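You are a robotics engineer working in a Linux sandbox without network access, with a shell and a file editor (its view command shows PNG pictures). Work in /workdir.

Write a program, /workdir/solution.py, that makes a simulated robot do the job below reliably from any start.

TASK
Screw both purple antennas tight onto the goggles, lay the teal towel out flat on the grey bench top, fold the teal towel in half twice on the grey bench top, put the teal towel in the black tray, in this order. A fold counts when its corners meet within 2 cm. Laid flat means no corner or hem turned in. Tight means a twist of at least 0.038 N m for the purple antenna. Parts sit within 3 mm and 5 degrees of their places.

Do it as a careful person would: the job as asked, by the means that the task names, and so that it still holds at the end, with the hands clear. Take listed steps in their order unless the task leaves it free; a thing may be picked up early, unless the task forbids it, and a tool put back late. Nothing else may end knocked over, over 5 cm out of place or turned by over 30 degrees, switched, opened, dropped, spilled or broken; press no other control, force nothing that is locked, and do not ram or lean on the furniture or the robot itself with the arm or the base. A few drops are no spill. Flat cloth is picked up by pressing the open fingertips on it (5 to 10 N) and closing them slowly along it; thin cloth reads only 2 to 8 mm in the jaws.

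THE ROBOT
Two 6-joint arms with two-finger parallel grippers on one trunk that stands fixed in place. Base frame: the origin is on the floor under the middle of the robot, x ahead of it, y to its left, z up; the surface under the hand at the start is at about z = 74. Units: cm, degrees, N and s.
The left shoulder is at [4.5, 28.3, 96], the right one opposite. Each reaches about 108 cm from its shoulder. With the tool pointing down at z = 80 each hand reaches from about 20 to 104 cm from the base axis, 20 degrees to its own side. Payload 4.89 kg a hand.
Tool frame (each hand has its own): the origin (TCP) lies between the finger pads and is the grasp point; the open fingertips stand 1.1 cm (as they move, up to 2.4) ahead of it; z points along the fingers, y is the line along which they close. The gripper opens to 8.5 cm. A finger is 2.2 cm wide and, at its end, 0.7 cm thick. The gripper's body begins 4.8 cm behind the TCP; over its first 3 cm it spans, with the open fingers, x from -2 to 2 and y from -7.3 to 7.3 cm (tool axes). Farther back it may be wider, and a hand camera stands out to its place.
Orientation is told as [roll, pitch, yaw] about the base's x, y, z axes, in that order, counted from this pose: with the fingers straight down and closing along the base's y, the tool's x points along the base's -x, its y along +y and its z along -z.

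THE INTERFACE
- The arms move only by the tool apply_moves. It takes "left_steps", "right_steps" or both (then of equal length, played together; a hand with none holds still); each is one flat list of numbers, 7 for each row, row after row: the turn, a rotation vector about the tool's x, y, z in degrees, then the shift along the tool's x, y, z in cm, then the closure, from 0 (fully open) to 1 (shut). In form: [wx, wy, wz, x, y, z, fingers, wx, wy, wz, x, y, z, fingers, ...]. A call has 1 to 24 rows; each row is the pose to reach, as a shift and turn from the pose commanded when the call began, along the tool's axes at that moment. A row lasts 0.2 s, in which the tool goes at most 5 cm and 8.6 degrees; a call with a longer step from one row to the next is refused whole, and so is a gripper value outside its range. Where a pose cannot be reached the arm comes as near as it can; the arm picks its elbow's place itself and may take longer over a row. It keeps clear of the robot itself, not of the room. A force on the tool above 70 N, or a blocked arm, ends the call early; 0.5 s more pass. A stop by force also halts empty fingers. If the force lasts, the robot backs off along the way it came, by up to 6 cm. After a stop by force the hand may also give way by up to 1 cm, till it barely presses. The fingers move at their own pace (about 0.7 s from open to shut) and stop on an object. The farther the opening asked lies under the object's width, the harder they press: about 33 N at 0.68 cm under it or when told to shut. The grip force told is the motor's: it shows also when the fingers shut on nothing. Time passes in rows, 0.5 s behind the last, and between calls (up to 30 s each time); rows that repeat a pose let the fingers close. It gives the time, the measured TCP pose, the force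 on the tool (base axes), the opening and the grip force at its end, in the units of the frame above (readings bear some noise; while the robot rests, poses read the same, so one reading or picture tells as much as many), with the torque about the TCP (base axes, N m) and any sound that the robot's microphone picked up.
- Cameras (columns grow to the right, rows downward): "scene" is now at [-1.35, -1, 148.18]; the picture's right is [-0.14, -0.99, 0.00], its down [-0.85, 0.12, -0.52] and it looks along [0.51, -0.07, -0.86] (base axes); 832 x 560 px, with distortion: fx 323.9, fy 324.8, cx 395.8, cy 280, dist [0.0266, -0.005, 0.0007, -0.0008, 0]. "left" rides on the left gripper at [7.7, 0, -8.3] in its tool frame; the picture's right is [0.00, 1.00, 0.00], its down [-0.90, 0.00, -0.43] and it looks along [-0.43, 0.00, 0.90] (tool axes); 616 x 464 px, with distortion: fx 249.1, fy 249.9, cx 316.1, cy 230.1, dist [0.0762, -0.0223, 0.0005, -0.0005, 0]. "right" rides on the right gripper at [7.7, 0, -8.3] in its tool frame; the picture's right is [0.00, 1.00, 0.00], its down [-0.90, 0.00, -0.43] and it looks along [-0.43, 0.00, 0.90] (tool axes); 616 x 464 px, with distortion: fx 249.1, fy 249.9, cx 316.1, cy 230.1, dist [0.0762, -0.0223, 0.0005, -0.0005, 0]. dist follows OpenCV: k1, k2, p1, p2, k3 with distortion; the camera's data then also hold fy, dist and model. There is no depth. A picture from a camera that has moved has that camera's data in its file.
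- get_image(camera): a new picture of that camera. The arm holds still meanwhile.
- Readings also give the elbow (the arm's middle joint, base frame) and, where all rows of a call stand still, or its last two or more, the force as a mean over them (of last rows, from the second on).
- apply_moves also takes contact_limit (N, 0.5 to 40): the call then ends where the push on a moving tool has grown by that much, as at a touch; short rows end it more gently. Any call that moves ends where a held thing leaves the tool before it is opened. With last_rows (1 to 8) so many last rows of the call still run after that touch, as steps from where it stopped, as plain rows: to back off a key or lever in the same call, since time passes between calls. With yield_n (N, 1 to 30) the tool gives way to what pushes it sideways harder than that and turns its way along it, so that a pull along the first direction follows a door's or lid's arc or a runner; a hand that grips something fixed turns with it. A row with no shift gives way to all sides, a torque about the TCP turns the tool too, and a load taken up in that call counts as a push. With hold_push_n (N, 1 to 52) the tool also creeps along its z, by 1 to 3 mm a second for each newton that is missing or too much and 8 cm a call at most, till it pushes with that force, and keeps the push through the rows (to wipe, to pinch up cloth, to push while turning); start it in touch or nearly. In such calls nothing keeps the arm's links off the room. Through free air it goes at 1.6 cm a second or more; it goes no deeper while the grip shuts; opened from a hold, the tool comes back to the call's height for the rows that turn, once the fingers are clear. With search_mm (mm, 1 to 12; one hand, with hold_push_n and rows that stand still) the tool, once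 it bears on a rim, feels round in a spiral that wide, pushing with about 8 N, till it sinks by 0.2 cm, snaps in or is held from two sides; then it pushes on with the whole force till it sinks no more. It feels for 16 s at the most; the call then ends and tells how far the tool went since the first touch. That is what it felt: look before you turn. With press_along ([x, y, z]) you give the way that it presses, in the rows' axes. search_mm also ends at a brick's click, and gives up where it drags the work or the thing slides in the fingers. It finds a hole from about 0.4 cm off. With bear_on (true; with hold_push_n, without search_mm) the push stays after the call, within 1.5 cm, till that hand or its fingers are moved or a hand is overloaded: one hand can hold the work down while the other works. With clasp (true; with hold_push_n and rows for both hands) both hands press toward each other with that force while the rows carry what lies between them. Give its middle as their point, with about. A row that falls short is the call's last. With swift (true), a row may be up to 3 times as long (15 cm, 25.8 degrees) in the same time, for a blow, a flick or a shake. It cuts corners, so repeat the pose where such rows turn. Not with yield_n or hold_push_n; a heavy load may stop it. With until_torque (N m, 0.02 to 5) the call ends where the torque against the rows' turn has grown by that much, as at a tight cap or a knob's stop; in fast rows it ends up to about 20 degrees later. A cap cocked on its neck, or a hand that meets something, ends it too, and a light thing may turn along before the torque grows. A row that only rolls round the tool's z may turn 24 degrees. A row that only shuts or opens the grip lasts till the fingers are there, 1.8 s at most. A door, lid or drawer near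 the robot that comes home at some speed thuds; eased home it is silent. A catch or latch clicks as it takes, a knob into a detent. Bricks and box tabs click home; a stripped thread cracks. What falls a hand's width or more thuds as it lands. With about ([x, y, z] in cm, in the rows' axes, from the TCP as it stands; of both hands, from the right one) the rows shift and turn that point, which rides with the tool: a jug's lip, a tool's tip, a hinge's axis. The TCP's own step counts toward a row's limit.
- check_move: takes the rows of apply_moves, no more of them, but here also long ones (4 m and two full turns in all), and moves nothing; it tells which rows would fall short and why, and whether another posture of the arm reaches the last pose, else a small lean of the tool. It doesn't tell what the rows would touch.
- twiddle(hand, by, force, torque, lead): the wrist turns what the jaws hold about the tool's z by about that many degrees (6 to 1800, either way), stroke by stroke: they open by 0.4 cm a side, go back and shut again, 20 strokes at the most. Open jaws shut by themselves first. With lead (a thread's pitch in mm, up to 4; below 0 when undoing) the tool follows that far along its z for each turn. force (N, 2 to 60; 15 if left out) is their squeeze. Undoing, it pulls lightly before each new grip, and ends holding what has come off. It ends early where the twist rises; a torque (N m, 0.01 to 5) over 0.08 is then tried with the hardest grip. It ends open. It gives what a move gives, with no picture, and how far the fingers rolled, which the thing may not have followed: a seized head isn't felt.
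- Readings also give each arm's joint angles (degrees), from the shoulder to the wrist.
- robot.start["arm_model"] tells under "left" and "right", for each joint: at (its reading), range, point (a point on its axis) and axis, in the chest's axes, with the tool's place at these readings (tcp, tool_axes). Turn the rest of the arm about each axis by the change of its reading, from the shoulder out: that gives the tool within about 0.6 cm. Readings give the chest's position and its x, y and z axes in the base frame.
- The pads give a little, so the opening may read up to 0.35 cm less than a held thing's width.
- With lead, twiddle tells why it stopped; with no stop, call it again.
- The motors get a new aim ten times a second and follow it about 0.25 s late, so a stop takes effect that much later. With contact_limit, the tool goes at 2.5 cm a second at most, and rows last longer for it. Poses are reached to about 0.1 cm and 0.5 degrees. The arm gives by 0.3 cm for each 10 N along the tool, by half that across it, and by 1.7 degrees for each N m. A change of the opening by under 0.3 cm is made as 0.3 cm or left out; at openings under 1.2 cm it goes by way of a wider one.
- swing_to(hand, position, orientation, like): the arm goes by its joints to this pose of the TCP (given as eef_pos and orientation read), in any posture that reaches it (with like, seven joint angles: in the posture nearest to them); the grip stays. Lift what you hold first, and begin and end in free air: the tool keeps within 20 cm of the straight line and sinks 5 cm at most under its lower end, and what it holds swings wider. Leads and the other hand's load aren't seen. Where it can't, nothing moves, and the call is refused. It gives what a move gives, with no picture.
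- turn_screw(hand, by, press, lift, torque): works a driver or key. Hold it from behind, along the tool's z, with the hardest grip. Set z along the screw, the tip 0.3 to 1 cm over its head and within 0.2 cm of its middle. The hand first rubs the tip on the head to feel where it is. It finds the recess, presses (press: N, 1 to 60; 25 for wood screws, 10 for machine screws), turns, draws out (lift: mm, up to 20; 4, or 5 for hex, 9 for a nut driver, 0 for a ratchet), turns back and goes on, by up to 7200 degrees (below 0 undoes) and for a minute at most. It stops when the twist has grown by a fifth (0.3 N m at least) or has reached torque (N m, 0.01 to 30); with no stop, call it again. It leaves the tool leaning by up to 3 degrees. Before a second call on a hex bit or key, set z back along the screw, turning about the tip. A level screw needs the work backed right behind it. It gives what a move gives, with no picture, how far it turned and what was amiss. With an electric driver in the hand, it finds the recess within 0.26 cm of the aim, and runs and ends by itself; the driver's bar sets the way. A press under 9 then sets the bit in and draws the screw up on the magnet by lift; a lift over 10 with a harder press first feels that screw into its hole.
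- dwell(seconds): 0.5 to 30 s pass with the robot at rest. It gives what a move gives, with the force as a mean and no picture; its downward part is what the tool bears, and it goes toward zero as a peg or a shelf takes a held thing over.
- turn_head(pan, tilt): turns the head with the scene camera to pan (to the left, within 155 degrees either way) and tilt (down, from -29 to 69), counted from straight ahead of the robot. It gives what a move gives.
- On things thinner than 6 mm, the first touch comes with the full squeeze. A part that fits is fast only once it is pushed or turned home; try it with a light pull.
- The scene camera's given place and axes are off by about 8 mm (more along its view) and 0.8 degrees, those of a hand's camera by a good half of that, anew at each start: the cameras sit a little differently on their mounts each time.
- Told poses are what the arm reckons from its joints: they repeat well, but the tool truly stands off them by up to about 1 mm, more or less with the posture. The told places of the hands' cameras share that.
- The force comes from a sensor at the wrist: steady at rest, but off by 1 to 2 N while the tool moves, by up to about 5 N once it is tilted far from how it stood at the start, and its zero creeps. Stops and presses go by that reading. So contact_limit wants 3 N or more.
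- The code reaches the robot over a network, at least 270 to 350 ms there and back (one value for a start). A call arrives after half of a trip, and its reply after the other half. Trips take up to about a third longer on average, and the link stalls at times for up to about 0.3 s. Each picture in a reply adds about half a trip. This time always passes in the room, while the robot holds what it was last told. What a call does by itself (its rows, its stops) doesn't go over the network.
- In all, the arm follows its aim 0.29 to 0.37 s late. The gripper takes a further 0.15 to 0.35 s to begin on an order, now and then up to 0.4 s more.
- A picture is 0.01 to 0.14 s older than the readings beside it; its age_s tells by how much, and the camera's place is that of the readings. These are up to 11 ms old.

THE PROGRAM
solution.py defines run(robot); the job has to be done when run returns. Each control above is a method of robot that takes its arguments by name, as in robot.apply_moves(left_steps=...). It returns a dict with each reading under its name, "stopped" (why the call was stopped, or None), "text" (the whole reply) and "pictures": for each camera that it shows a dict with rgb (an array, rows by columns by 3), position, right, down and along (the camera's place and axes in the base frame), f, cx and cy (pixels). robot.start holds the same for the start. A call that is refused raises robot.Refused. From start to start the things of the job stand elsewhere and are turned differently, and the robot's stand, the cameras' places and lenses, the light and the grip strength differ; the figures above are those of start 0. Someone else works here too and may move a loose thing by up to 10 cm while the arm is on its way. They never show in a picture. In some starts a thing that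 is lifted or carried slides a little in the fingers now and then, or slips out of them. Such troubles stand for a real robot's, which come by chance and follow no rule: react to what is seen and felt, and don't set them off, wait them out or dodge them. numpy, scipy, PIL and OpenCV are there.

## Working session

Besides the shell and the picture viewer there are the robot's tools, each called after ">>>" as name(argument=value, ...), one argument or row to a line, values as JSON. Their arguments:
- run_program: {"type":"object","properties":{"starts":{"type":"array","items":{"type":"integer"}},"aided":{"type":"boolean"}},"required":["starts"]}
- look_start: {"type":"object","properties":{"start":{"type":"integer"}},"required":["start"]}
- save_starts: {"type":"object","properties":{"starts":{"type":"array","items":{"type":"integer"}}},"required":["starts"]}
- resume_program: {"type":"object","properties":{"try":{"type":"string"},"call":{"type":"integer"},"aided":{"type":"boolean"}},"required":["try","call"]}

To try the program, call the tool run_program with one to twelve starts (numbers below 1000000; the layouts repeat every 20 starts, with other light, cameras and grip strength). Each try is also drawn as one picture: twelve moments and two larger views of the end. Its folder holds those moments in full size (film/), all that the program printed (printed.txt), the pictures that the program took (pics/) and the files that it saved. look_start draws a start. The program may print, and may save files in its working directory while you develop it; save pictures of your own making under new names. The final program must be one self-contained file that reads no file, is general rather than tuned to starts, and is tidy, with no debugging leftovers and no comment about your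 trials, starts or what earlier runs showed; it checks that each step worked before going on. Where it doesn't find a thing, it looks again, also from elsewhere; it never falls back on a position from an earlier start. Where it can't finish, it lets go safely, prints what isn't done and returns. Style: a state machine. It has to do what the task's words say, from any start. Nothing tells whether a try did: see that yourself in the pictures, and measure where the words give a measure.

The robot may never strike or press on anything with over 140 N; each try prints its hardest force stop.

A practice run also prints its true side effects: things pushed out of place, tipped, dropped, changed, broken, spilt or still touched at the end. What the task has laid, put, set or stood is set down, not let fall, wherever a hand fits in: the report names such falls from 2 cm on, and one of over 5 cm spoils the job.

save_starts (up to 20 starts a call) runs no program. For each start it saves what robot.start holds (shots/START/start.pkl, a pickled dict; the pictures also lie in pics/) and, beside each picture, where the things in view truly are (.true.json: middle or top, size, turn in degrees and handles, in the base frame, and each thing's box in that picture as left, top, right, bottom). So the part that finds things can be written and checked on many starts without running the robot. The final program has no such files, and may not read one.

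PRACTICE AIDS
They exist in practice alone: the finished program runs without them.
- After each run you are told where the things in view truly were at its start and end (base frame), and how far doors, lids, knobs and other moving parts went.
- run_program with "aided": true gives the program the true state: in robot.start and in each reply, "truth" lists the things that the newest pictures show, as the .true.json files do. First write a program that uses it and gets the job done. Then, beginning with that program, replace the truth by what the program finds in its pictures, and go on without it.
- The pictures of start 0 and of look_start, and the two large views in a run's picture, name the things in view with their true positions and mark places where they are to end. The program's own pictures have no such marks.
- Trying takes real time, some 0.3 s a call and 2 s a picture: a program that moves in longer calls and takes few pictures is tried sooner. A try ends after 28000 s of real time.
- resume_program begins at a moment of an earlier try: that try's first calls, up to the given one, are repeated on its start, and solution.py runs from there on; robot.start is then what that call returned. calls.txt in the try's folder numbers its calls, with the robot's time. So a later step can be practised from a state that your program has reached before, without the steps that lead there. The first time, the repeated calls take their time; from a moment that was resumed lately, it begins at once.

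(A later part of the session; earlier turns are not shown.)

```bash
cd /workdir; cat src/d_cloth.py src/g_towel.py
```

```text
# ---------------------------------------------------------------- seeing the towel

class Corner:
    """A tip of the towel's outline, with the way into the cloth."""

    def __init__(self, tip, inward, angle=90.0):
        self.tip, self.inward, self.angle = np.array(tip, float), unit(inward), angle


class Towel:
    """What one picture shows of the towel as it lies at a height."""

    SPACING = 0.1

    def __init__(self, view, z):
        self.view, self.z = view, z
        paint = cv2.morphologyEx(view.paint("teal").astype(np.uint8), cv2.MORPH_CLOSE, np.ones((3, 3), np.uint8))
        paint = cv2.GaussianBlur(cv2.morphologyEx(paint, cv2.MORPH_OPEN, np.ones((3, 3), np.uint8)) * 255, (0, 0), 0.9)
        fine = cv2.resize(paint, None, fx=3, fy=3, interpolation=cv2.INTER_LINEAR) > 175
        contours = cv2.findContours(fine.astype(np.uint8), cv2.RETR_EXTERNAL, cv2.CHAIN_APPROX_NONE)[0]
        contours = [c for c in contours if cv2.contourArea(c) > 2000]
        if not contours:
            raise Setback("the towel is not in view")
        pixels = (max(contours, key=cv2.contourArea)[:, 0] - 1.0) / 3
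        self.whole = bool(np.all(pixels > 2) and np.all(pixels < np.array(paint.shape[::-1]) - 3))
        ring = view.on_plane(pixels, z)
        self.area = cv2.contourArea(ring.astype(np.float32), oriented=True)
        if self.area < 0:
            ring, self.area = ring[::-1], -self.area
        ring = ndimage.gaussian_filter1d(ring, 2.0, axis=0, mode="wrap")
        arc = np.concatenate([[0], np.cumsum(np.minimum(np.linalg.norm(np.diff(ring, axis=0), axis=1), 2.0))])
        even = np.arange(0, arc[-1], self.SPACING)
        self.ring = np.column_stack([np.interp(even, arc, ring[:, 0]), np.interp(even, arc, ring[:, 1])])
        self.middle = (self.ring.min(axis=0) + self.ring.max(axis=0)) / 2

    def distance(self, points):
        """How far points lie from the outline."""
        return spatial.cKDTree(self.ring).query(points)[0]

    def corners(self, chord=4.0):
        """The outline's outward corners."""
        count = int(chord / self.SPACING)
        ahead, behind = np.roll(self.ring, -count, axis=0) - self.ring, np.roll(self.ring, count, axis=0) - self.ring
        first = np.degrees(np.arctan2(ahead[:, 1], ahead[:, 0]))
        angle = (np.degrees(np.arctan2(behind[:, 1], behind[:, 0])) - first) % 360
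        sharpest = angle == ndimage.minimum_filter1d(angle, 2 * count + 1, mode="wrap")
        return [Corner(self.ring[k], heading(first[k] + angle[k] / 2), angle[k])
                for k in np.flatnonzero(sharpest & (angle < 135))]

    def corner_near(self, expected, within=3.0):
        """The tip that points the same way as an expected corner and lies near it."""
        offsets = self.ring - expected.tip
        near = offsets[np.linalg.norm(offsets, axis=1) < within + 3.0]
        if len(near) > 20:
            across = heading(azimuth(expected.inward) + 90)
            depth = near @ expected.inward
            cap = near[depth < depth.min() + 1.2] @ across
            tip = expected.tip + depth.min() * expected.inward + (cap.min() + cap.max()) / 2 * across
            if norm(tip - expected.tip) < within and np.ptp(cap) < 7.0:
                return Corner(tip, expected.inward, expected.angle)
        raise Setback("a corner of the towel is not where it was")

    def frame(self):
        """The corners, anticlockwise, of the four straight sides that fit the outline best."""
        box = cv2.boxPoints(cv2.minAreaRect(self.ring.astype(np.float32))).astype(float)
        if cv2.contourArea(box.astype(np.float32), oriented=True) < 0:
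            box = box[::-1]
        lines = []
        for start, end in zip(box, np.roll(box, -1, axis=0)):
            along, inward = unit(end - start), heading(azimuth(end - start) + 90)
            run, depth = (self.ring - start) @ along / norm(end - start), (self.ring - start) @ inward
            side = (run > 0.15) & (run < 0.85) & (depth < 4.0)
            slope, gap = np.polyfit(run[side], depth[side], 1) if side.sum() > 20 else (0.0, 0.0)
            lines.append((start + gap * inward, end - start + slope * inward))
        return np.array([p + u * np.linalg.solve(np.column_stack([u, -v]), q - p)[0]
                         for (p, u), (q, v) in zip(lines[-1:] + lines[:-1], lines)])

    def misfit(self, frame):
        """How far the outline strays from a frame at the worst, corners included."""
        border = frame.astype(np.float32)
        stray = max(abs(cv2.pointPolygonTest(border, tuple(map(float, p)), True)) for p in self.ring[::5])
        return max(stray, self.distance(frame).max() - 0.3)

    def shade(self, places):
        """How much darker the cloth is at these places than around them."""
        brightness = np.log(self.view.light)
        points = np.concatenate([places, np.full(places.shape[:-1] + (1,), self.z)], axis=-1)
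        return sample(ndimage.gaussian_filter(brightness, 4.0) - brightness, self.view.project(points))

    def hem_shows(self, start, end):
        """The share of a line along which a hem shows, as the outline or as a shadow on cloth below."""
        line = start + np.linspace(0.1, 0.9, 40)[:, None] * (end - start)
        strip = line[:, None] + np.linspace(-2.8, 2.8, 29)[:, None] * heading(azimuth(end - start) + 90)
        inside = self.distance(strip) > 0.8
        return float(np.mean(((self.shade(strip) * inside).max(axis=1) > 0.03) | (self.distance(line) < 1.6)))

    def creased(self, frame, margin=2.2):
        """The area within a frame, away from its sides, that the shadows of hems and creases cover."""
        first, second = frame[1] - frame[0], frame[3] - frame[0]
        a, b = np.meshgrid(*(np.arange(margin, norm(side) - margin, 0.25) / norm(side) for side in (first, second)))
        places = frame[0] + a[..., None] * first + b[..., None] * second
        places += (a * b)[..., None] * (frame[2] - frame[1] - second)
        return float(np.sum(self.shade(places) > 0.04)) * 0.25 ** 2

    def lies_as(self, short, long, slack):
        """Whether the outline is that of a smooth rectangle of this size."""
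        frame = self.frame()
        sides = np.sort(sides_of(frame))
        return bool(np.all(np.abs(sides - (short, short, long, long)) < 2 * slack) and self.misfit(frame) < slack)

    def lies_flat(self):
        return (self.lies_as(TOWEL_SHORT, TOWEL_LONG, 1.4) and self.area > 0.95 * TOWEL_SHORT * TOWEL_LONG
                and self.creased(self.frame()) < 2.0)

    def soundest_hem(self):
        """Of a nearly open towel, the corners of the long side that is least cut short."""
        frame = self.frame()
        corners = [corner_of(frame, k) for k in range(4)]
        for corner in corners:
            corner.tip = self.ring[np.argmin(self.ring @ corner.inward)]
        gaps = np.maximum(self.distance(frame), 1.3)
        k = min(range(4), key=lambda k: max(gaps[k], gaps[(k + 1) % 4])
                + 0.5 * abs(norm(corners[k].tip - corners[(k + 1) % 4].tip) - TOWEL_LONG))
        return corners[k], corners[(k + 1) % 4]

    def long_hems(self):
        """Pairs of corners that a long hem joins, the cloth to the left of the way from first to second."""
        corners, hems = self.corners(), []
        for first, second in itertools.permutations(corners, 2):
            way = azimuth(second.tip - first.tip)
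            leans = wrap(azimuth(first.inward) - way), wrap(way + 180 - azimuth(second.inward))
            fits = abs(norm(second.tip - first.tip) - TOWEL_LONG) < 3.5 and all(-5 < lean < 75 for lean in leans)
            if fits and any(c.angle > 75 and abs(lean - c.angle / 2) < 14 for c, lean in zip((first, second), leans)):
                hems.append((self.hem_shows(first.tip, second.tip), first, second))
        return sorted(hems, key=lambda hem: -hem[0])


def sides_of(frame):
    return np.linalg.norm(np.roll(frame, -1, axis=0) - frame, axis=1)


def corner_of(frame, k):
    return Corner(frame[k % 4], unit(frame[(k + 1) % 4] - frame[k % 4]) + unit(frame[(k - 1) % 4] - frame[k % 4]))


def right_end(frame, length):
    """The index of the frame's corner that begins its right-hand end, an end between sides of this length."""
    ends = [k for k in range(4) if abs(sides_of(frame)[k - 1] - length) < 3.5]
    return min(ends, key=lambda k: frame[k, 1] + frame[(k + 1) % 4, 1])


# ---------------------------------------------------------------- handling the towel

def fingertips_at(spot, axes, opening, order=None):
    """The pose whose lowest fingertip edge stands at a spot; order is the opening asked, if another."""
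    edge = -PAD_HALF_WIDTH * np.sign(axes[2, 0]) * (abs(axes[2, 0]) > 0.1)
    return Pose(spot - axes @ (edge, 0.0, tip_length(opening)), axes, opening if order is None else order)


class TowelWork:
    """Pinches, hangs, lays, folds and stows the towel in the free lane of the bench."""

    FOLD_X = 52.0   # Nearer than this, a leaning hand's arm meets the trunk.

    def __init__(self, arms, site):
        self.arms, self.site = arms, site
        self.span, self.yaws, self.squeeze = 0.0, {}, 0.0

    def height(self, clearance):
        """The TCP's height at which shut fingertips stand this far over the bench."""
        return self.site.z + TIP_SHUT + clearance

    def shut_at(self, hand, place, clearance, yaw):
        return self.arms.upright(hand, at(place, self.height(clearance)), yaw, 0.0)

    def park(self, hand):
        return {hand: Pose(at(self.site.parking[hand], self.site.z + 30), attitude(), JAW_MAX)}

    def look(self, place, height=38.0, hand=LEFT):
        """See the whole towel from above."""
        for _ in range(3):
            above = self.arms.upright(hand, at(place - (3.0, 0.0), self.site.z + height), 0.0, JAW_MAX)
            self.arms.move({hand: above, **self.park(RIGHT if hand == LEFT else LEFT)})
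            towel = Towel(self.arms.view(hand), self.site.z + CLOTH)
            if towel.whole and norm(towel.middle - place) < 12.0:
                break
            place = towel.middle
        log("LOOK", towel.middle.round(1), tw(self.arms))  # dev
        return towel

    def holds(self, hand):
        return self.arms.aim[hand].opening < self.squeeze + 0.1 and self.arms.width(hand) > 0.1

    def confirm(self, hands):
        if not all(self.holds(hand) for hand in hands):
            raise Setback("the towel is not in the fingers")

    # Pinching.

    def press(self, places, axes, opening, thickness, push=6.5):
        """Set the open fingertips down at these places till they bear; returns the spots they then aim at."""
        arms = self.arms
        spots = {hand: at(place, self.site.z + thickness) for hand, place in places.items()}

        def descend(rise):
            rows = arms.paths({hand: fingertips_at(spots[hand] + rise * UP, axes[hand], opening) for hand in spots}, 3.0)
            if arms.play({hand: poses + poses[-1:] * 2 for hand, poses in rows.items()}):
                raise Setback("the fingers met something on their way down")
            return {hand: arms.force(hand)[2] for hand in spots}

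        arms.move({hand: fingertips_at(spots[hand] + 9.0 * UP, axes[hand], opening) for hand in spots})
        free = descend(4.0)
        for _ in range(8):
            lacking = {hand: push - force + free[hand] for hand, force in descend(0.0).items()}
            log("  press", ["%.2f %.1f" % (spots[h][2] - 74, push - lacking[h]) for h in spots])  # dev
            if all(-3.5 < lack < 1.8 for lack in lacking.values()):
                return spots
            for hand, lack in lacking.items():
                spots[hand] = spots[hand] - np.clip(0.05 * lack, -1.0, 0.4) * UP
        raise Setback("the fingers found no footing")

    def gather(self, spots, axes, opening):
        """Shut the pressed fingers slowly, drawing back as they lengthen, and lift what they have gathered."""
        arms = self.arms
        for _ in range(4):
            widths = [*np.arange(max(map(arms.width, spots)) - 0.45, max(1.2, self.squeeze + 0.3), -0.45), *[self.squeeze] * 5]
            rolls = [0.1 * (-1) ** k for k in range(len(widths) - 1)] + [0.0]
            if not arms.play({hand: [fingertips_at(spot, axes[hand] @ turn(UP, roll), before, width)
                                     for before, width, roll in zip([opening] + widths, widths, rolls)]
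                              for hand, spot in spots.items()}):
                break
        for _ in range(3):
            if not arms.play({hand: [arms.aim[hand].but(shift=rise * UP, opening=self.squeeze) for rise in (1.0, 2.5)]
                              for hand in spots}):
                break
        arms.note(arms.reading, list(spots))

    def pinch(self, corners, yaws, layers, bite, leans=None, aside=None):
        """Look at each corner from close by and pinch it up; a hand that misses tries again."""
        arms, corners, leans = self.arms, dict(corners), leans or {}
        bites = bite if isinstance(bite, dict) else dict.fromkeys(corners, bite)
        opening = min(2 * max(bites.values()) + 3.8, JAW_MAX)
        for attempt in range(3):
            hands = [hand for hand in corners if not self.holds(hand)]
            if not hands:
                break
            if attempt:
                self.release(hands)
            above = {hand: at(corners[hand].tip + corners[hand].inward, self.site.z + 13) for hand in hands}
            axes = {hand: attitude(yaws[hand], leans[hand], azimuth(corners[hand].inward)) if hand in leans
                    else arms.upright(hand, above[hand], yaws[hand], opening).axes for hand in hands}
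            arms.move({hand: Pose(above[hand], axes[hand], opening) for hand in hands})
            places = {}
            for hand in hands:
                corner = Towel(arms.view(hand), self.site.z + min(layers, 3) * CLOTH).corner_near(corners[hand], 4.0)
                depth = bites[hand] + 0.3 * (corner.angle < 75) + 0.2 * (hand in leans) + 0.5 * attempt
                corners[hand], places[hand] = corner, corner.tip + depth * corner.inward + (aside or {}).get(hand, 0.0)
            self.gather(self.press(places, axes, opening, 0.0, 4.0 if layers == 2 else 6.5), axes, opening)
            for h in hands: c = corners[h]; d = min(np.array(tw(arms)[0]) - arms.aim[h].position, key=norm); log("PQ", h, attempt, layers, bite, "ang %.0f w %.2f along %.1f lat %.1f z %.1f" % (c.angle, arms.width(h), d[:2] @ c.inward, np.cross(c.inward, d[:2]), d[2]), "t", arms.reading["t"])  # dev
        self.confirm(corners)
        return corners

    def release(self, hands):
        self.arms.jaws(dict.fromkeys(hands, 4.5), rows=3)
        self.arms.move({hand: self.arms.aim[hand].but(shift=12 * UP) for hand in hands})

    # Carrying with both hands.

    def link_hands(self):
        """From now on both hands keep their span and turn with the line between them."""
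        _, line, self.span = self.line()
        self.yaws = {hand: self.arms.yaw(hand) - line for hand in HANDS}

    def line(self):
        """The middle between the hands, the azimuth from the right to the left one, and their span."""
        left, right = (self.arms.aim[hand].position for hand in HANDS)
        return (left + right) / 2, azimuth(left - right), norm((left - right)[:2])

    def tauten(self, length, stride=0.5):
        """Part the hands until the hem between them is just straight."""
        arms, pulls = self.arms, []
        middle, line, span = self.line()
        for self.span in np.arange(min(span, length - 0.5) - 0.2, length + 0.3, stride):
            self.carry([(middle[:2], middle[2] - self.height(0.0), line)])
            pulls.append((arms.force(RIGHT) - arms.force(LEFT))[:2] @ heading(line) / 2)
            if pulls[-1] > min(pulls) + 1.0:
                self.span -= 0.4
                break
        log("TAUT", "%.1f -> %.1f" % (span, self.span), np.round(pulls, 1), [arms.width(h) for h in HANDS])  # dev

    def carry(self, stations, step=3.5):
        """Lead the linked hands through stations: their middle (x, y), their clearance, their line's azimuth."""
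        middle, line, _ = self.line()
        last, goals = np.append(middle, line), {hand: [] for hand in HANDS}
        for place, clearance, line in stations:
            station = np.array([*place, self.height(clearance), last[3] + wrap(line - last[3])])
            for q in np.linspace(last, station, 2 + int(abs(station[3] - last[3]) / 15))[1:]:
                for hand in HANDS:
                    position = q[:3] + at(SIDE[hand] * self.span / 2 * heading(q[3]), 0.0)
                    goals[hand].append(self.arms.upright(hand, position, q[3] + self.yaws[hand], 0.0))
            last = station
        self.arms.move(goals, step)
        self.confirm(HANDS)

    def take_edge(self, corners, later_middle):
        """Pinch two corners that will hang side by side, the right hand's on the right."""
        turning = wrap(90.0 - azimuth(corners[LEFT].tip - corners[RIGHT].tip))
        half = norm(corners[LEFT].tip - corners[RIGHT].tip) / 2
        yaws = {}
        for hand, corner in corners.items():
            later = later_middle + (0.0, SIDE[hand] * half)
            yaws[hand] = azimuth(corner.inward)
            if abs(self.arms.wrist_turn(hand, later, yaws[hand] + turning)) > 110:
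                yaws[hand] = self.arms.easier_yaw(hand, corner.tip, yaws[hand], later, turning)
        self.pinch(corners, yaws, 1, 0.6)
        self.link_hands()

    # Spreading.

    def free_corner(self, towel):
        """The most corner-like tip of a heap that the left hand can take without touching anything else."""
        def merit(corner):
            return min(self.site.clearance(corner.tip), 12.0) - abs(corner.angle - 85.0) / 15.0

        corners = [corner for corner in towel.corners()
                   if self.arms.reaches(LEFT, at(corner.tip, self.height(3.0))) and self.site.clearance(corner.tip) > 5.0]
        if not corners:
            raise Setback("no corner of the towel can be reached")
        return max(corners, key=merit)

    def draw_out(self, corner, layers, bite):
        """Hang the towel from a corner and lay it along the lane; returns its far end and how far off that is."""
        arms, site = self.arms, self.site
        start, lane = np.array([site.near + 2.0, site.right - 3.0]), 68.0
        way = heading(lane)
        turning = wrap(lane + 180.0 - azimuth(corner.inward))
        yaw = arms.easier_yaw(LEFT, corner.tip, azimuth(corner.inward), start + 30 * way, turning)
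        corner = self.pinch({LEFT: corner}, {LEFT: yaw}, layers, bite)[LEFT]
        arms.move({LEFT: [self.shut_at(LEFT, corner.tip + (0.0, 4.0), 24.0, yaw),
                          self.shut_at(LEFT, start + 6 * way, 50.0, yaw + turning),
                          self.shut_at(LEFT, start, 56.0, yaw + turning)]})
        self.confirm([LEFT])
        arms.move({LEFT: [self.shut_at(LEFT, start + run * way, clearance, yaw + turning)
                          for run, clearance in ((16.0, 49.0), (32.0, 37.0), (62.0, 7.0), (68.0, 2.0))]}, step=4.0)
        self.confirm([LEFT])
        arms.move({RIGHT: arms.upright(RIGHT, at(start + 18 * way, site.z + 24.0), lane, JAW_MAX)})
        towel, held = Towel(arms.view(RIGHT), site.z + CLOTH), arms.aim[LEFT].position[:2]
        tail = max(towel.corners(), key=lambda c: norm(c.tip - held), default=None)
        if tail is None:
            raise Setback("the towel's far end is not in view")
        log("TAIL", tail.tip.round(1), "%.0f %.0f len %.1f" % (tail.angle, azimuth(tail.inward), norm(tail.tip - held)), tw(arms))  # dev
        return tail, norm(tail.tip - held)

    def lay_diagonal(self, tail):
        """With one corner in the left hand, take the opposite one and lay the towel out between them."""
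        arms, site = self.arms, self.site
        self.pinch({RIGHT: tail}, {RIGHT: azimuth(tail.inward)}, 1, 0.8)
        self.link_hands()
        end = np.array([site.near + 1.0, site.right])
        line = next((line for line in range(90, 55, -5)
                     if arms.reaches(RIGHT, at(end + (TOWEL_SHORT + 1) * heading(line - 56), self.height(2.0)))), 60)
        middle, back = end + 25 * heading(line), heading(line - 90)
        self.carry([(middle + 16 * back, 27.0, line), (middle + 32 * back, 25.0, line)], step=4.5)
        self.tauten(np.hypot(TOWEL_LONG, TOWEL_SHORT) - 1.5, 1.2)
        self.carry([(middle + run * back, clearance, line) for run, clearance in ((25, 19), (6, 4), (0, 0.7))])
        self.release(HANDS)

    def open_heap(self, towel):
        """Work from any tip of a heap to two opposite corners, and lay the towel out between those."""
        corner = self.free_corner(towel)
        for attempt in range(3):
            if attempt:
                self.release([LEFT])
                self.arms.move(self.park(RIGHT))
            corner, length = self.draw_out(corner, *((1, 0.8) if attempt else (2, 1.5)))
            if length > (45.0 if attempt else 48.0):
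                break
        self.lay_diagonal(corner)

    def lay_flat(self, first, second):
        """Hang the towel from the corners of a long hem and draw it onto the bench."""
        site = self.site
        outward = first.tip[1] < second.tip[1]
        corners = {RIGHT: first, LEFT: second} if outward else {LEFT: first, RIGHT: second}
        way = np.array([1.0 if outward else -1.0, 0.0])
        end = np.array([site.near, site.right]) + (TOWEL_SHORT if outward else 1.0, TOWEL_LONG / 2)
        start = end - (TOWEL_SHORT + 9) * way
        self.take_edge(corners, start)
        middle, line, _ = self.line()
        self.carry([(middle[:2], 12.0, line), (start + 8 * way, TOWEL_SHORT + 6, 90), (start, TOWEL_SHORT + 2, 90)], 4.5)
        self.tauten(TOWEL_LONG)
        self.carry([(start + 12 * way, TOWEL_SHORT - 4, 90), (end - 5 * way, 4.0, 90), (end, 0.5, 90)], step=3.0)
        self.release(HANDS)

    def smooth(self, first, second):
        """Set the fingertips down inside the two corners of a long hem and draw the hem straight."""
        corners = dict(zip((RIGHT, LEFT), sorted((first, second), key=lambda corner: corner.tip[1])))
        hem = corners[LEFT].tip - corners[RIGHT].tip
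        stroke = at(unit(hem), 0.0) * (max(TOWEL_LONG - norm(hem), 0.0) / 2 + 0.6)
        axes = dict.fromkeys(HANDS, attitude(azimuth(hem) - 90.0))
        spots = self.press({hand: c.tip + 3.2 * c.inward for hand, c in corners.items()}, axes, 1.5, CLOTH, 4.0)
        self.arms.move({hand: [fingertips_at(spots[hand] + SIDE[hand] * stroke + rise * UP, axes[hand], 1.5)
                               for rise in (0.0, 1.0)] for hand in HANDS}, step=0.4)
        self.arms.move({hand: self.arms.aim[hand].but(shift=10 * UP) for hand in HANDS})

    # Folding.

    def fold(self, frame, length, layers):
        """Pinch up the line that halves the sides of this length, let both halves hang and draw them onto the bench."""
        arms, site = self.arms, self.site
        k = right_end(frame, length)
        near, far = (frame[k] + frame[k - 1]) / 2, (frame[(k + 1) % 4] + frame[(k + 2) % 4]) / 2
        across = azimuth(far - near)
        bites = (1.8, 1.8) if layers == 1 else P["bites"]
        near, far = near + bites[0] * heading(across), far - bites[1] * heading(across)
        reachable = [lean for lean in range(0, 5 if layers == 1 else 45, 5)
                     if arms.reaches(RIGHT, at(far, site.z + 13.0), attitude(0.0, lean, across))]
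        if reachable or layers > 1:
            places = {LEFT: near, RIGHT: far}
            axes = {LEFT: attitude(across), RIGHT: attitude(across + 180.0, min(reachable, default=45), across)}
        else:
            places, axes = {LEFT: far, RIGHT: near}, dict.fromkeys(HANDS, attitude(across))
        upper = heading(across + (90.0 if places[LEFT] is near else -90.0))
        places = {hand: place + P["shift"][layers - 1] * upper for hand, place in places.items()}
        self.rep = rep = Rep2(arms, layers); rep("START", (near + far) / 2); log("  swap", not reachable, reachable[:1], (far - near).round(1))  # dev
        self.gather(self.press(places, axes, JAW_MAX, (2 * layers - 1) * CLOTH), axes, JAW_MAX)
        log("  widths", [arms.width(h) for h in HANDS])  # dev
        self.confirm(HANDS)
        self.link_hands()
        middle, line, _ = self.line()
        hanging = length / 2 - 3.0
        end, ahead = np.array([self.FOLD_X, max(site.right + TOWEL_SHORT / 2, 12.0)]), np.array([1.0, 0.0])
        self.carry([(middle[:2], hanging + 4.0, line), (end + 12 * ahead, hanging + 5.0, 90)])
        rep("HANG")  # dev
        lean = P["lean"][layers - 1]
        axes = {hand: attitude(arms.yaw(hand), lean, 0.0) for hand in HANDS}
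        for stations in ([(26.0, hanging + 2.5)], P["path"][layers - 1]):
            arms.move({hand: [Pose(at(end + (run, SIDE[hand] * self.span / 2), site.z + rise) - TIP_SHUT * axes[hand][:, 2],
                                   axes[hand], 0.0) for run, rise in stations] for hand in HANDS}, step=2.5)
            self.confirm(HANDS)
        rep("LAID")  # dev
        arms.jaws(dict.fromkeys(HANDS, 3.0), rows=3)
        arms.move({hand: [arms.aim[hand].but(shift=-4.5 * axes[hand][:, 2]), self.shut_at(hand, arms.aim[hand].position, 14.0, arms.yaw(hand)).but(opening=3.0)]
                   for hand in HANDS}, step=2.5)
        rep("FOLD%d" % layers)  # dev
        return end + length / 4 * ahead

    # Stowing.

    def stow(self, frame):
        """Pinch a ridge through all layers beside the four corners, carry the towel by it and draw it into the tray."""
        arms, site = self.arms, self.site
        k = int(np.argmax(frame @ (1.0, -1.0)))
        short_side, long_side = sorted((frame[(k + 1) % 4] - frame[k], frame[k - 1] - frame[k]), key=norm)
        grip = frame[k] + 2.0 * unit(long_side) + (1.8 + JAW_MAX / 2) * unit(short_side)
        turning, length = wrap(site.tray_heading + 180.0 - azimuth(long_side)), norm(long_side)
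        end = site.tray + turn(UP, turning)[:2, :2] @ (grip - frame.mean(axis=0))
        trail = heading(site.tray_heading + 180.0)
        start = end + (length - 6.0) * trail
        yaw = arms.easier_yaw(RIGHT, grip, azimuth(long_side), end, turning)
        arms.move(self.park(LEFT))
        axes = {RIGHT: attitude(yaw)}
        self.gather(self.press({RIGHT: grip}, axes, JAW_MAX, 5 * CLOTH), axes, JAW_MAX)
        log("  width", arms.width(RIGHT)); self.rep("SGRIP")  # dev
        self.confirm([RIGHT])
        arms.move({RIGHT: [self.shut_at(RIGHT, grip + 0.3 * long_side, 0.6 * length, yaw),
                           self.shut_at(RIGHT, grip + 0.5 * long_side, length + 12, yaw),
                           self.shut_at(RIGHT, start, length + 12, yaw + turning),
                           self.shut_at(RIGHT, start, length + 1, yaw + turning)]}, step=3.5)
        self.confirm([RIGHT])
        arms.move({RIGHT: [self.shut_at(RIGHT, place, clearance, yaw + turning) for place, clearance
                           in ((start - 6 * trail, length - 7), *[(end + a * trail, b) for a, b in P["stow"]])]}, step=2.5)
        self.rep("STOWED")  # dev
        widths = [*np.arange(1.3, JAW_MAX, 0.6), JAW_MAX, JAW_MAX]
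        arms.play({RIGHT: [fingertips_at(at(end, site.z + P["sink"]), attitude(yaw + turning), before, width)
                           for before, width in zip([0.0, 0.0] + widths, widths)]})
        arms.move({RIGHT: arms.aim[RIGHT].but(shift=14 * UP)})
        self.rep("FREE")  # dev
```

```bash
cd /workdir; cat dev/e31.py; cat dev/util.py
```

```text
def recover(A, W):
    hs = [h for h in HANDS if W.holds(h)]
    if hs: A.play(A.paths({h: A.upright(h, at(A.aim[h].position, 79), A.yaw(h), 0) for h in hs}, 3))
    A.jaws(dict.fromkeys(HANDS, 5)); A.play(A.paths({h: A.aim[h].but(at(A.aim[h].position, max(95, A.aim[h].position[2]))) for h in HANDS}, 4))
def tips_of(t):
    f = t.frame(); cs = [corner_of(f, k) for k in range(4)]
    for c in cs: c.tip = t.corner_near(c, 5.0).tip
    return cs

def drape(W, t):
    A, site = W.arms, W.site; frame = t.frame(); k = right_end(frame, TOWEL_LONG); ahead = np.array([1.0, 0.0])
    start = np.array([max(site.front - 2.0, 40.0), max(site.right - 3.0, 4.5) + TOWEL_SHORT / 2])
    W.rep = rep = Rep2(A, 1)
    W.take_edge({LEFT: corner_of(frame, k), RIGHT: corner_of(frame, k + 1)}, start)
    middle, line, _ = W.line()
    W.carry([(middle[:2] + 3 * heading(line - 90), 14.0, line), (start + 6 * ahead, TOWEL_LONG + 4, 90), (start, TOWEL_LONG + 2, 90)], step=4.5)
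    W.tauten(TOWEL_SHORT)
    W.carry([(start + run * ahead, clearance, 90) for run, clearance in ((6, TOWEL_LONG - 6), (28, 23), (42, 17), (24, 12), (19, 9))])
    tips = {h: Towel(A.view(h), site.z + CLOTH).corner_near(Corner(start + (9.0, SIDE[h] * TOWEL_SHORT / 2), (1.0, -SIDE[h])), 9.0).tip for h in HANDS}
    log("  under", (tips[LEFT] - start).round(1), (tips[RIGHT] - start).round(1), "span %.1f" % W.span)
    line = azimuth(tips[LEFT] - tips[RIGHT]); back = heading(line - 90); W.span += P["taut"]
    end = tips[LEFT] + (P["s"] - W.span / 2) * heading(line) - 0.1 * back
    W.carry([(end + 4 * back, 5.0, line), (end + 1.2 * back, 2.1, line), (end, 0.6, line)], step=1.5)
    W.release(HANDS); rep("FOLD1", tips[LEFT])
    return (tips[LEFT] + tips[RIGHT]) / 2 + 11 * back, tips
def flip(W, t, tips):
    A, site = W.arms, W.site; frame = t.frame(); k = right_end(frame, TOWEL_SHORT)
    goal = tips[LEFT]; way = unit(frame[k - 1] - frame[k] + frame[(k + 2) % 4] - frame[(k + 1) % 4]); across = heading(azimuth(way) - 90.0)
    corners = {LEFT: corner_of(frame, k), RIGHT: corner_of(frame, k + 1)}; yaws = {h: azimuth(c.inward) for h, c in corners.items()}
    W.rep = rep = Rep(A, goal, way, across); rep("START")
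    c = W.pinch(corners, yaws, 2, {LEFT: 1.5, RIGHT: 1.0}, leans={RIGHT: 15.0}, aside={LEFT: 0.6 * way})[LEFT]; rep("GRIP")
    held, crease, inward = A.aim[LEFT], A.aim[RIGHT].position[:2], unit(across - way); middle = (goal + c.tip) / 2
    roll = Rotation.from_matrix(attitude(azimuth(-inward) - 14, 50.0, azimuth(inward) - 14) @ held.axes.T).as_rotvec()
    def loose(angle, radius):
        share = min(1.0, angle / 125.0); axes = Rotation.from_rotvec(share * roll).as_matrix() @ held.axes; u = heading(180 - angle); late = np.clip((angle - 70) / 90, 0, 1)
        return Pose(at(middle + (radius * u[0] + late * P["over"][0]) * way + (1.2 + 3.0 * share + late * P["over"][1]) * across, site.z + 1.5 + radius * u[1]) - axes @ (0, 0, TIP_SHUT - 0.4), axes, 0.0)
    def creased(run, clearance): return W.shut_at(RIGHT, crease + run * way, clearance, yaws[RIGHT])
    r = 11.2
    A.move({LEFT: [loose(a, q) for a, q in ((20, 13.0), (45, 12.2), (70, r - 0.2), (95, r - 0.6), (120, r - 0.6), (145, r - 0.6))],
            RIGHT: [creased(*st) for st in ((2, 5.5), (6, 10), (11, 12), (15, 11.7), (P["run"] - 2.5, 10.0), (P["run"] - 0.3, 7.2))]}, step=2.5)
    W.confirm(HANDS)
    A.move({LEFT: loose(152, r - 0.5), RIGHT: creased(P["run"], 4.0)}, step=2.0); W.release([RIGHT])
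    A.move({LEFT: loose(167, r)}, step=1.5); W.confirm([LEFT])
    A.jaws({LEFT: 7.0}, rows=4)
    slant = heading(azimuth(inward) + 22); yaw = azimuth(slant); expected = goal + 5.5 * way + 3.0 * across
    A.move({LEFT: [A.aim[LEFT].but(shift=2.5 * UP), A.aim[LEFT].but(shift=11 * UP, axes=attitude(azimuth(-inward), 10.0, azimuth(inward)))], RIGHT: A.upright(RIGHT, at(middle + 14 * across - 16 * way, 74 + 22), azimuth(way), 8.5)}); rep("FLIP")
    slant = heading(azimuth(inward) - 22); yaw = azimuth(slant)
    c = W.pinch({LEFT: Corner(expected, slant)}, {LEFT: yaw}, 2, P["bite"])[LEFT]; rep("REGRIP")
    yaw += 14; depth = P["bite"] * heading(yaw)
    A.move({LEFT: [W.shut_at(LEFT, goal + a * way + b * across, h, yaw) for a, b, h in ((2.0, 4.5, 7.0), (P["back"], 5.0, 10.0))]}, step=2.5); W.confirm([LEFT]); rep("BACK")
    low = Towel(A.view(LEFT), site.z + 0.7).corner_near(Corner(goal, inward), 5.0).tip; log("  low %.1f %.1f" % ((low - goal) @ way, (low - goal) @ across))
    A.move({LEFT: [W.shut_at(LEFT, low + depth + run * heading(azimuth(inward) - 15), h, yaw) for run, h in ((3.5, 6.5), (1.0, 3.0), (0.0, 1.4))]}, step=1.5); rep("LAID")
    W.release([LEFT]); A.rest(1.0); rep("FOLD2"); A.view(LEFT)
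    return middle + 7 * way + 11 * across, goal
def stow_four(W, t, near, depth):
    A, site = W.arms, W.site; frame = t.frame(); k = int(np.argmin(np.linalg.norm(frame - near, axis=1)))
    s, l = sorted((frame[(k + 1) % 4] - frame[k], frame[k - 1] - frame[k]), key=norm); inward = unit(unit(s) + unit(l))
    tip = t.corner_near(Corner(frame[k], inward), 6.0).tip
    A.move(W.park(LEFT)); turning = wrap(site.tray_heading - azimuth(l)); diagonal = 2 * (frame.mean(axis=0) - tip) - depth * inward
    end = site.tray + turn(UP, turning)[:2, :2] @ (tip + depth * inward - frame.mean(axis=0))
    length = norm(diagonal); trail = heading(azimuth(diagonal) + turning); start = end + length * trail
    yaw = min((azimuth(inward), azimuth(inward) + 180), key=lambda y: max(abs(A.wrist_turn(RIGHT, p, y + d)) for p, d in ((tip, 0), (start, turning), (end, turning))))
    W.squeeze = P["squeeze"]
    c = W.pinch({RIGHT: Corner(tip, inward)}, {RIGHT: yaw}, 4, {RIGHT: depth})[RIGHT]; grip = c.tip + depth * inward; W.rep("SGRIP")
    def at_(place, clearance, tilt, d=0.0, opening=P["squeeze"]):
        for tilt in range(int(tilt), -5, -5):
            pose = fingertips_at(at(place, site.z + clearance), attitude(yaw + d, tilt, azimuth(-inward) + d), opening)
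            if A.reaches(RIGHT, pose.position, pose.axes): break
        log("    tilt", tilt); return pose
    T = P["tilt"]
    A.move({RIGHT: [at_(grip + (-1, 0), 6, 0.35 * T), at_(grip + (-3, -2), 14, 0.7 * T), at_(grip + (-3, -6), 24, T), at_(grip + (-1, -10), length + 11, T)]}, step=3.0); W.rep("HANG")
    A.move({RIGHT: [at_(start - 2 * trail, length + 11, T, turning), at_(start, length + 2, T, turning)]}, step=3.5); W.rep("OVER")
    A.move({RIGHT: [at_(place, clearance, tilt, turning) for place, clearance, tilt in ((start - 6 * trail, length - 5, T), (end + 6 * trail, 8, 35), (end + 1.5 * trail, 3, 30), (end, 0.7, 28))]}, step=2.5)
    W.rep.o = end - depth * heading(azimuth(inward) + turning); W.rep.w, W.rep.a = heading(azimuth(W.rep.w) + turning), heading(azimuth(W.rep.a) + turning)
    W.rep("STOWED"); A.jaws({RIGHT: min(8.5, 2 * depth + 1.0)}, rows=4)
    out = -heading(azimuth(inward) + turning); nook = site.tray + np.sign(out) * (14.0, 10.5)
    A.move({RIGHT: [A.aim[RIGHT].but(shift=5 * UP), at_(W.rep.o - 4 * out, 14, 28, turning, 8.5)]}); tip = Towel(A.view(RIGHT), 76.0).corner_near(Corner(W.rep.o, -out), 6.0).tip
    W.rep.o = nook; W.rep("NOOK"); log("  tip", (tip - nook).round(1))
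    axes = {RIGHT: at_(end, 3, 28, turning).axes}; A.jaws({RIGHT: 4.0})
    spot = W.press({RIGHT: tip - 11.0 * out}, axes, 4.0, 2.6, 3.0)[RIGHT]
    A.move({RIGHT: fingertips_at(spot + at(nook - tip + 2.2 * out, 0), axes[RIGHT], 4.0)}, step=0.8)
    A.move({RIGHT: A.aim[RIGHT].but(shift=12 * UP)}); A.rest(1.0); W.rep("JIG"); A.view(RIGHT)
def run(robot):
    global P
    A = Arms(robot); s0 = robot.start
    VAR = [3, 10, 11, 13, 15, 16, 17, 9, 1, 0, 7, 6].index(layout(s0))
    P = dict(over=(4.3, 3.6), bite=1.3, back=(-7.0, -4.0)[VAR // 2 % 2], s=1.0, taut=0.5, run=(21.0, 20.0)[VAR // 6], depth=3.5, tilt=70, squeeze=(0.0, 1.8)[VAR % 2])
    site = TrueSite(s0); W = TowelWork(A, site); log("variant", VAR, P, site.near, site.right)
    calib(A, LEFT); calib(A, RIGHT)
    place = np.array(things(s0, "teal towel")[0]["centre"][:2]); stage = 0; lays = 0; fails = 0; by_hem = False; smoothed = False
    for it in range(16):
        try:
            if A.reading["t"] > 290 and stage == 0: print("slow"); return
            t = W.look(place); f = t.frame(); place = np.array([site.near + 15, site.right + 22])
            log("STATE", stage, "t %.0f" % A.reading["t"], "sides", sides_of(f).round(1), "misfit %.1f creased %.1f area %.0f" % (t.misfit(f), t.creased(f), t.area), [round(h[0], 2) for h in t.long_hems()])
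            if stage == 1:
                place, near = flip(W, t, tips); stage = 2; continue
            if stage == 2:
                stow_four(W, t, near, P["depth"]); print("done", VAR); return
            if t.lies_flat() or (lays >= 2 and t.area > 1240):
                place, tips = drape(W, t); stage = 1; continue
            if t.area > 1100 and lays < 3: W.lay_flat(*t.soundest_hem()); lays += 1; by_hem = False; continue
            hems = [h for h in t.long_hems() if h[0] > 0.6]
            if hems and not by_hem and lays < 3:
                best = max(hems, key=lambda h: h[0] - 0.01 * (abs(h[1].angle - 90) + abs(h[2].angle - 90)))
                W.lay_flat(best[1], best[2]); lays += 1; by_hem = True; continue
            by_hem = False; lays = 0; W.open_heap(t)
        except Setback as e:
            log("SETBACK", e, brief(A, LEFT), brief(A, RIGHT)); A.view("scene"); fails += 1
            if fails > 1 or stage: print("setback", stage, str(e)[:40]); return
            recover(A, W)

# ---- dev helpers
import pickle, os
def things(r, name):
    return [o for o in r.get("truth", []) if o["name"] == name]
def log(*a):
    with open("log.txt", "a") as f: print(*a, file=f)
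def brief(A, h):
    r = A.reading
    return "t %.1f %s %s F %s w %.2f gf %.1f %s" % (r["t"], r[h + "_eef_pos"], r[h + "_orientation"], r[h + "_ft_force"], r[h + "_gripper_width"], r[h + "_grasp_force"], (r["stopped"] or "")[:150])
def tw(A):
    t = things(A.reading, "teal towel")
    return (t[0]["own_corners"], t[0]["lies_open"], t[0]["top_z"]) if t else None
def calib(A, h):
    A.note(A.robot.dwell(seconds=0.5)); p = A.measured(h)
    A.mount[h], q = fit_mount(A.view(h), p.position, p.axes, A.width(h)); log("mount", h, A.mount[h].round(2), q)
class TrueSite:
    def __init__(self, s0):
        b = things(s0, "grey bench top")[0]["top"]; self.z = 74.0; pts = []
        for o in things(s0, "video goggles") + things(s0, "antenna holder"):
            u = heading(o["yaw"]); v = heading(o["yaw"] + 90)
            pts += [np.array(o["centre"][:2]) + o["size"][0] / 2 * np.cos(a) * u + o["size"][1] / 2 * np.sin(a) * v for a in np.linspace(0, 6.28, 40)]
        self.obstacles = np.array(pts); self.front = b[0] - 34.2; self.back = b[0] + 34.2; self.near = max(b[0] - 34.2 + 3.5, 37.0); self.right = self.obstacles[:, 1].max() + 10
        self.tray = np.array([b[0] - 16, b[1] - 67.8]); self.tray_heading = 0.0
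        self.parking = {LEFT: (42, 50), RIGHT: (45, min(-28, self.right - 35))}
    def clearance(self, p):
        return np.linalg.norm(self.obstacles - p, axis=1).min()
def corners_now(A): return np.array(tw(A)[0])
class Rep:
    def __init__(s, A, origin, way, across):
        c = corners_now(A); s.A, s.o, s.w, s.a = A, origin, way, across
        u = (c[:, :2] - origin) @ way; i = np.argsort(-u); lo = sorted(i[:2], key=lambda k: c[k, 2]); hi = sorted(i[2:], key=lambda k: -c[k, 2])
        s.order = [lo[0], lo[1], hi[0], hi[1]]
    def __call__(s, name):
        c = corners_now(s.A); log(name, " ".join("%s(%.1f %.1f %.1f)" % (n, (c[i, :2] - s.o) @ s.w, (c[i, :2] - s.o) @ s.a, c[i, 2] - 74) for n, i in zip("CDBA", s.order)), "max %.1f" % spatial.distance.pdist(c[:, :2]).max(), tw(s.A)[1:], "F %.1f" % norm(s.A.force(LEFT)))
class Rep2:
    def __init__(s, A, layers):
        c = corners_now(A); s.A = A; i = np.argsort(-c[:, 1]); key = (lambda k: c[k, 0]) if layers == 1 else (lambda k: c[k, 2])
        s.order = sorted(i[:2], key=key) + sorted(i[2:], key=key); s.names = ("Ln", "Lf", "Rn", "Rf") if layers == 1 else "CDAB"
        if layers == 2 and hasattr(A, "low"): s.order = sorted(i[:2], key=lambda k: k not in A.low) + sorted(i[2:], key=lambda k: k not in A.low)
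    def __call__(s, name, origin=None):
        c = corners_now(s.A); o = c[:, :2].mean(axis=0) if origin is None else origin
        if name == "HANG" and s.names != "CDAB": s.A.low = list(np.argsort(c[:, 0])[:2])
        log(name, " ".join("%s(%.1f %.1f %.1f)" % (n, *(c[i, :2] - o), c[i, 2] - 74) for n, i in zip(s.names, s.order)), "m%.1f" % spatial.distance.pdist(c[:, :2]).max(), tw(s.A)[1:])
LAYOUTS = [[31.5, -10.3], [41.7, -35.2], [49.7, -9.7], [45.1, -24.2], [49.9, -23.1], [35.6, -13.6], [35.1, -13.2], [40.3, -16.4], [43.9, -14.4], [41.3, -12.8], [47.6, -18.3], [46.4, -28.5], [30.9, -9.5], [43.9, -18.8], [49.6, -26.7], [31.9, -14.1], [39.0, -25.7], [35.4, -25.6], [53.7, -29.3], [55.5, -4.1]]
def layout(s0): return int(np.argmin(np.linalg.norm(np.array(LAYOUTS) - things(s0, 'video goggles')[0]['centre'][:2], axis=1)))
```

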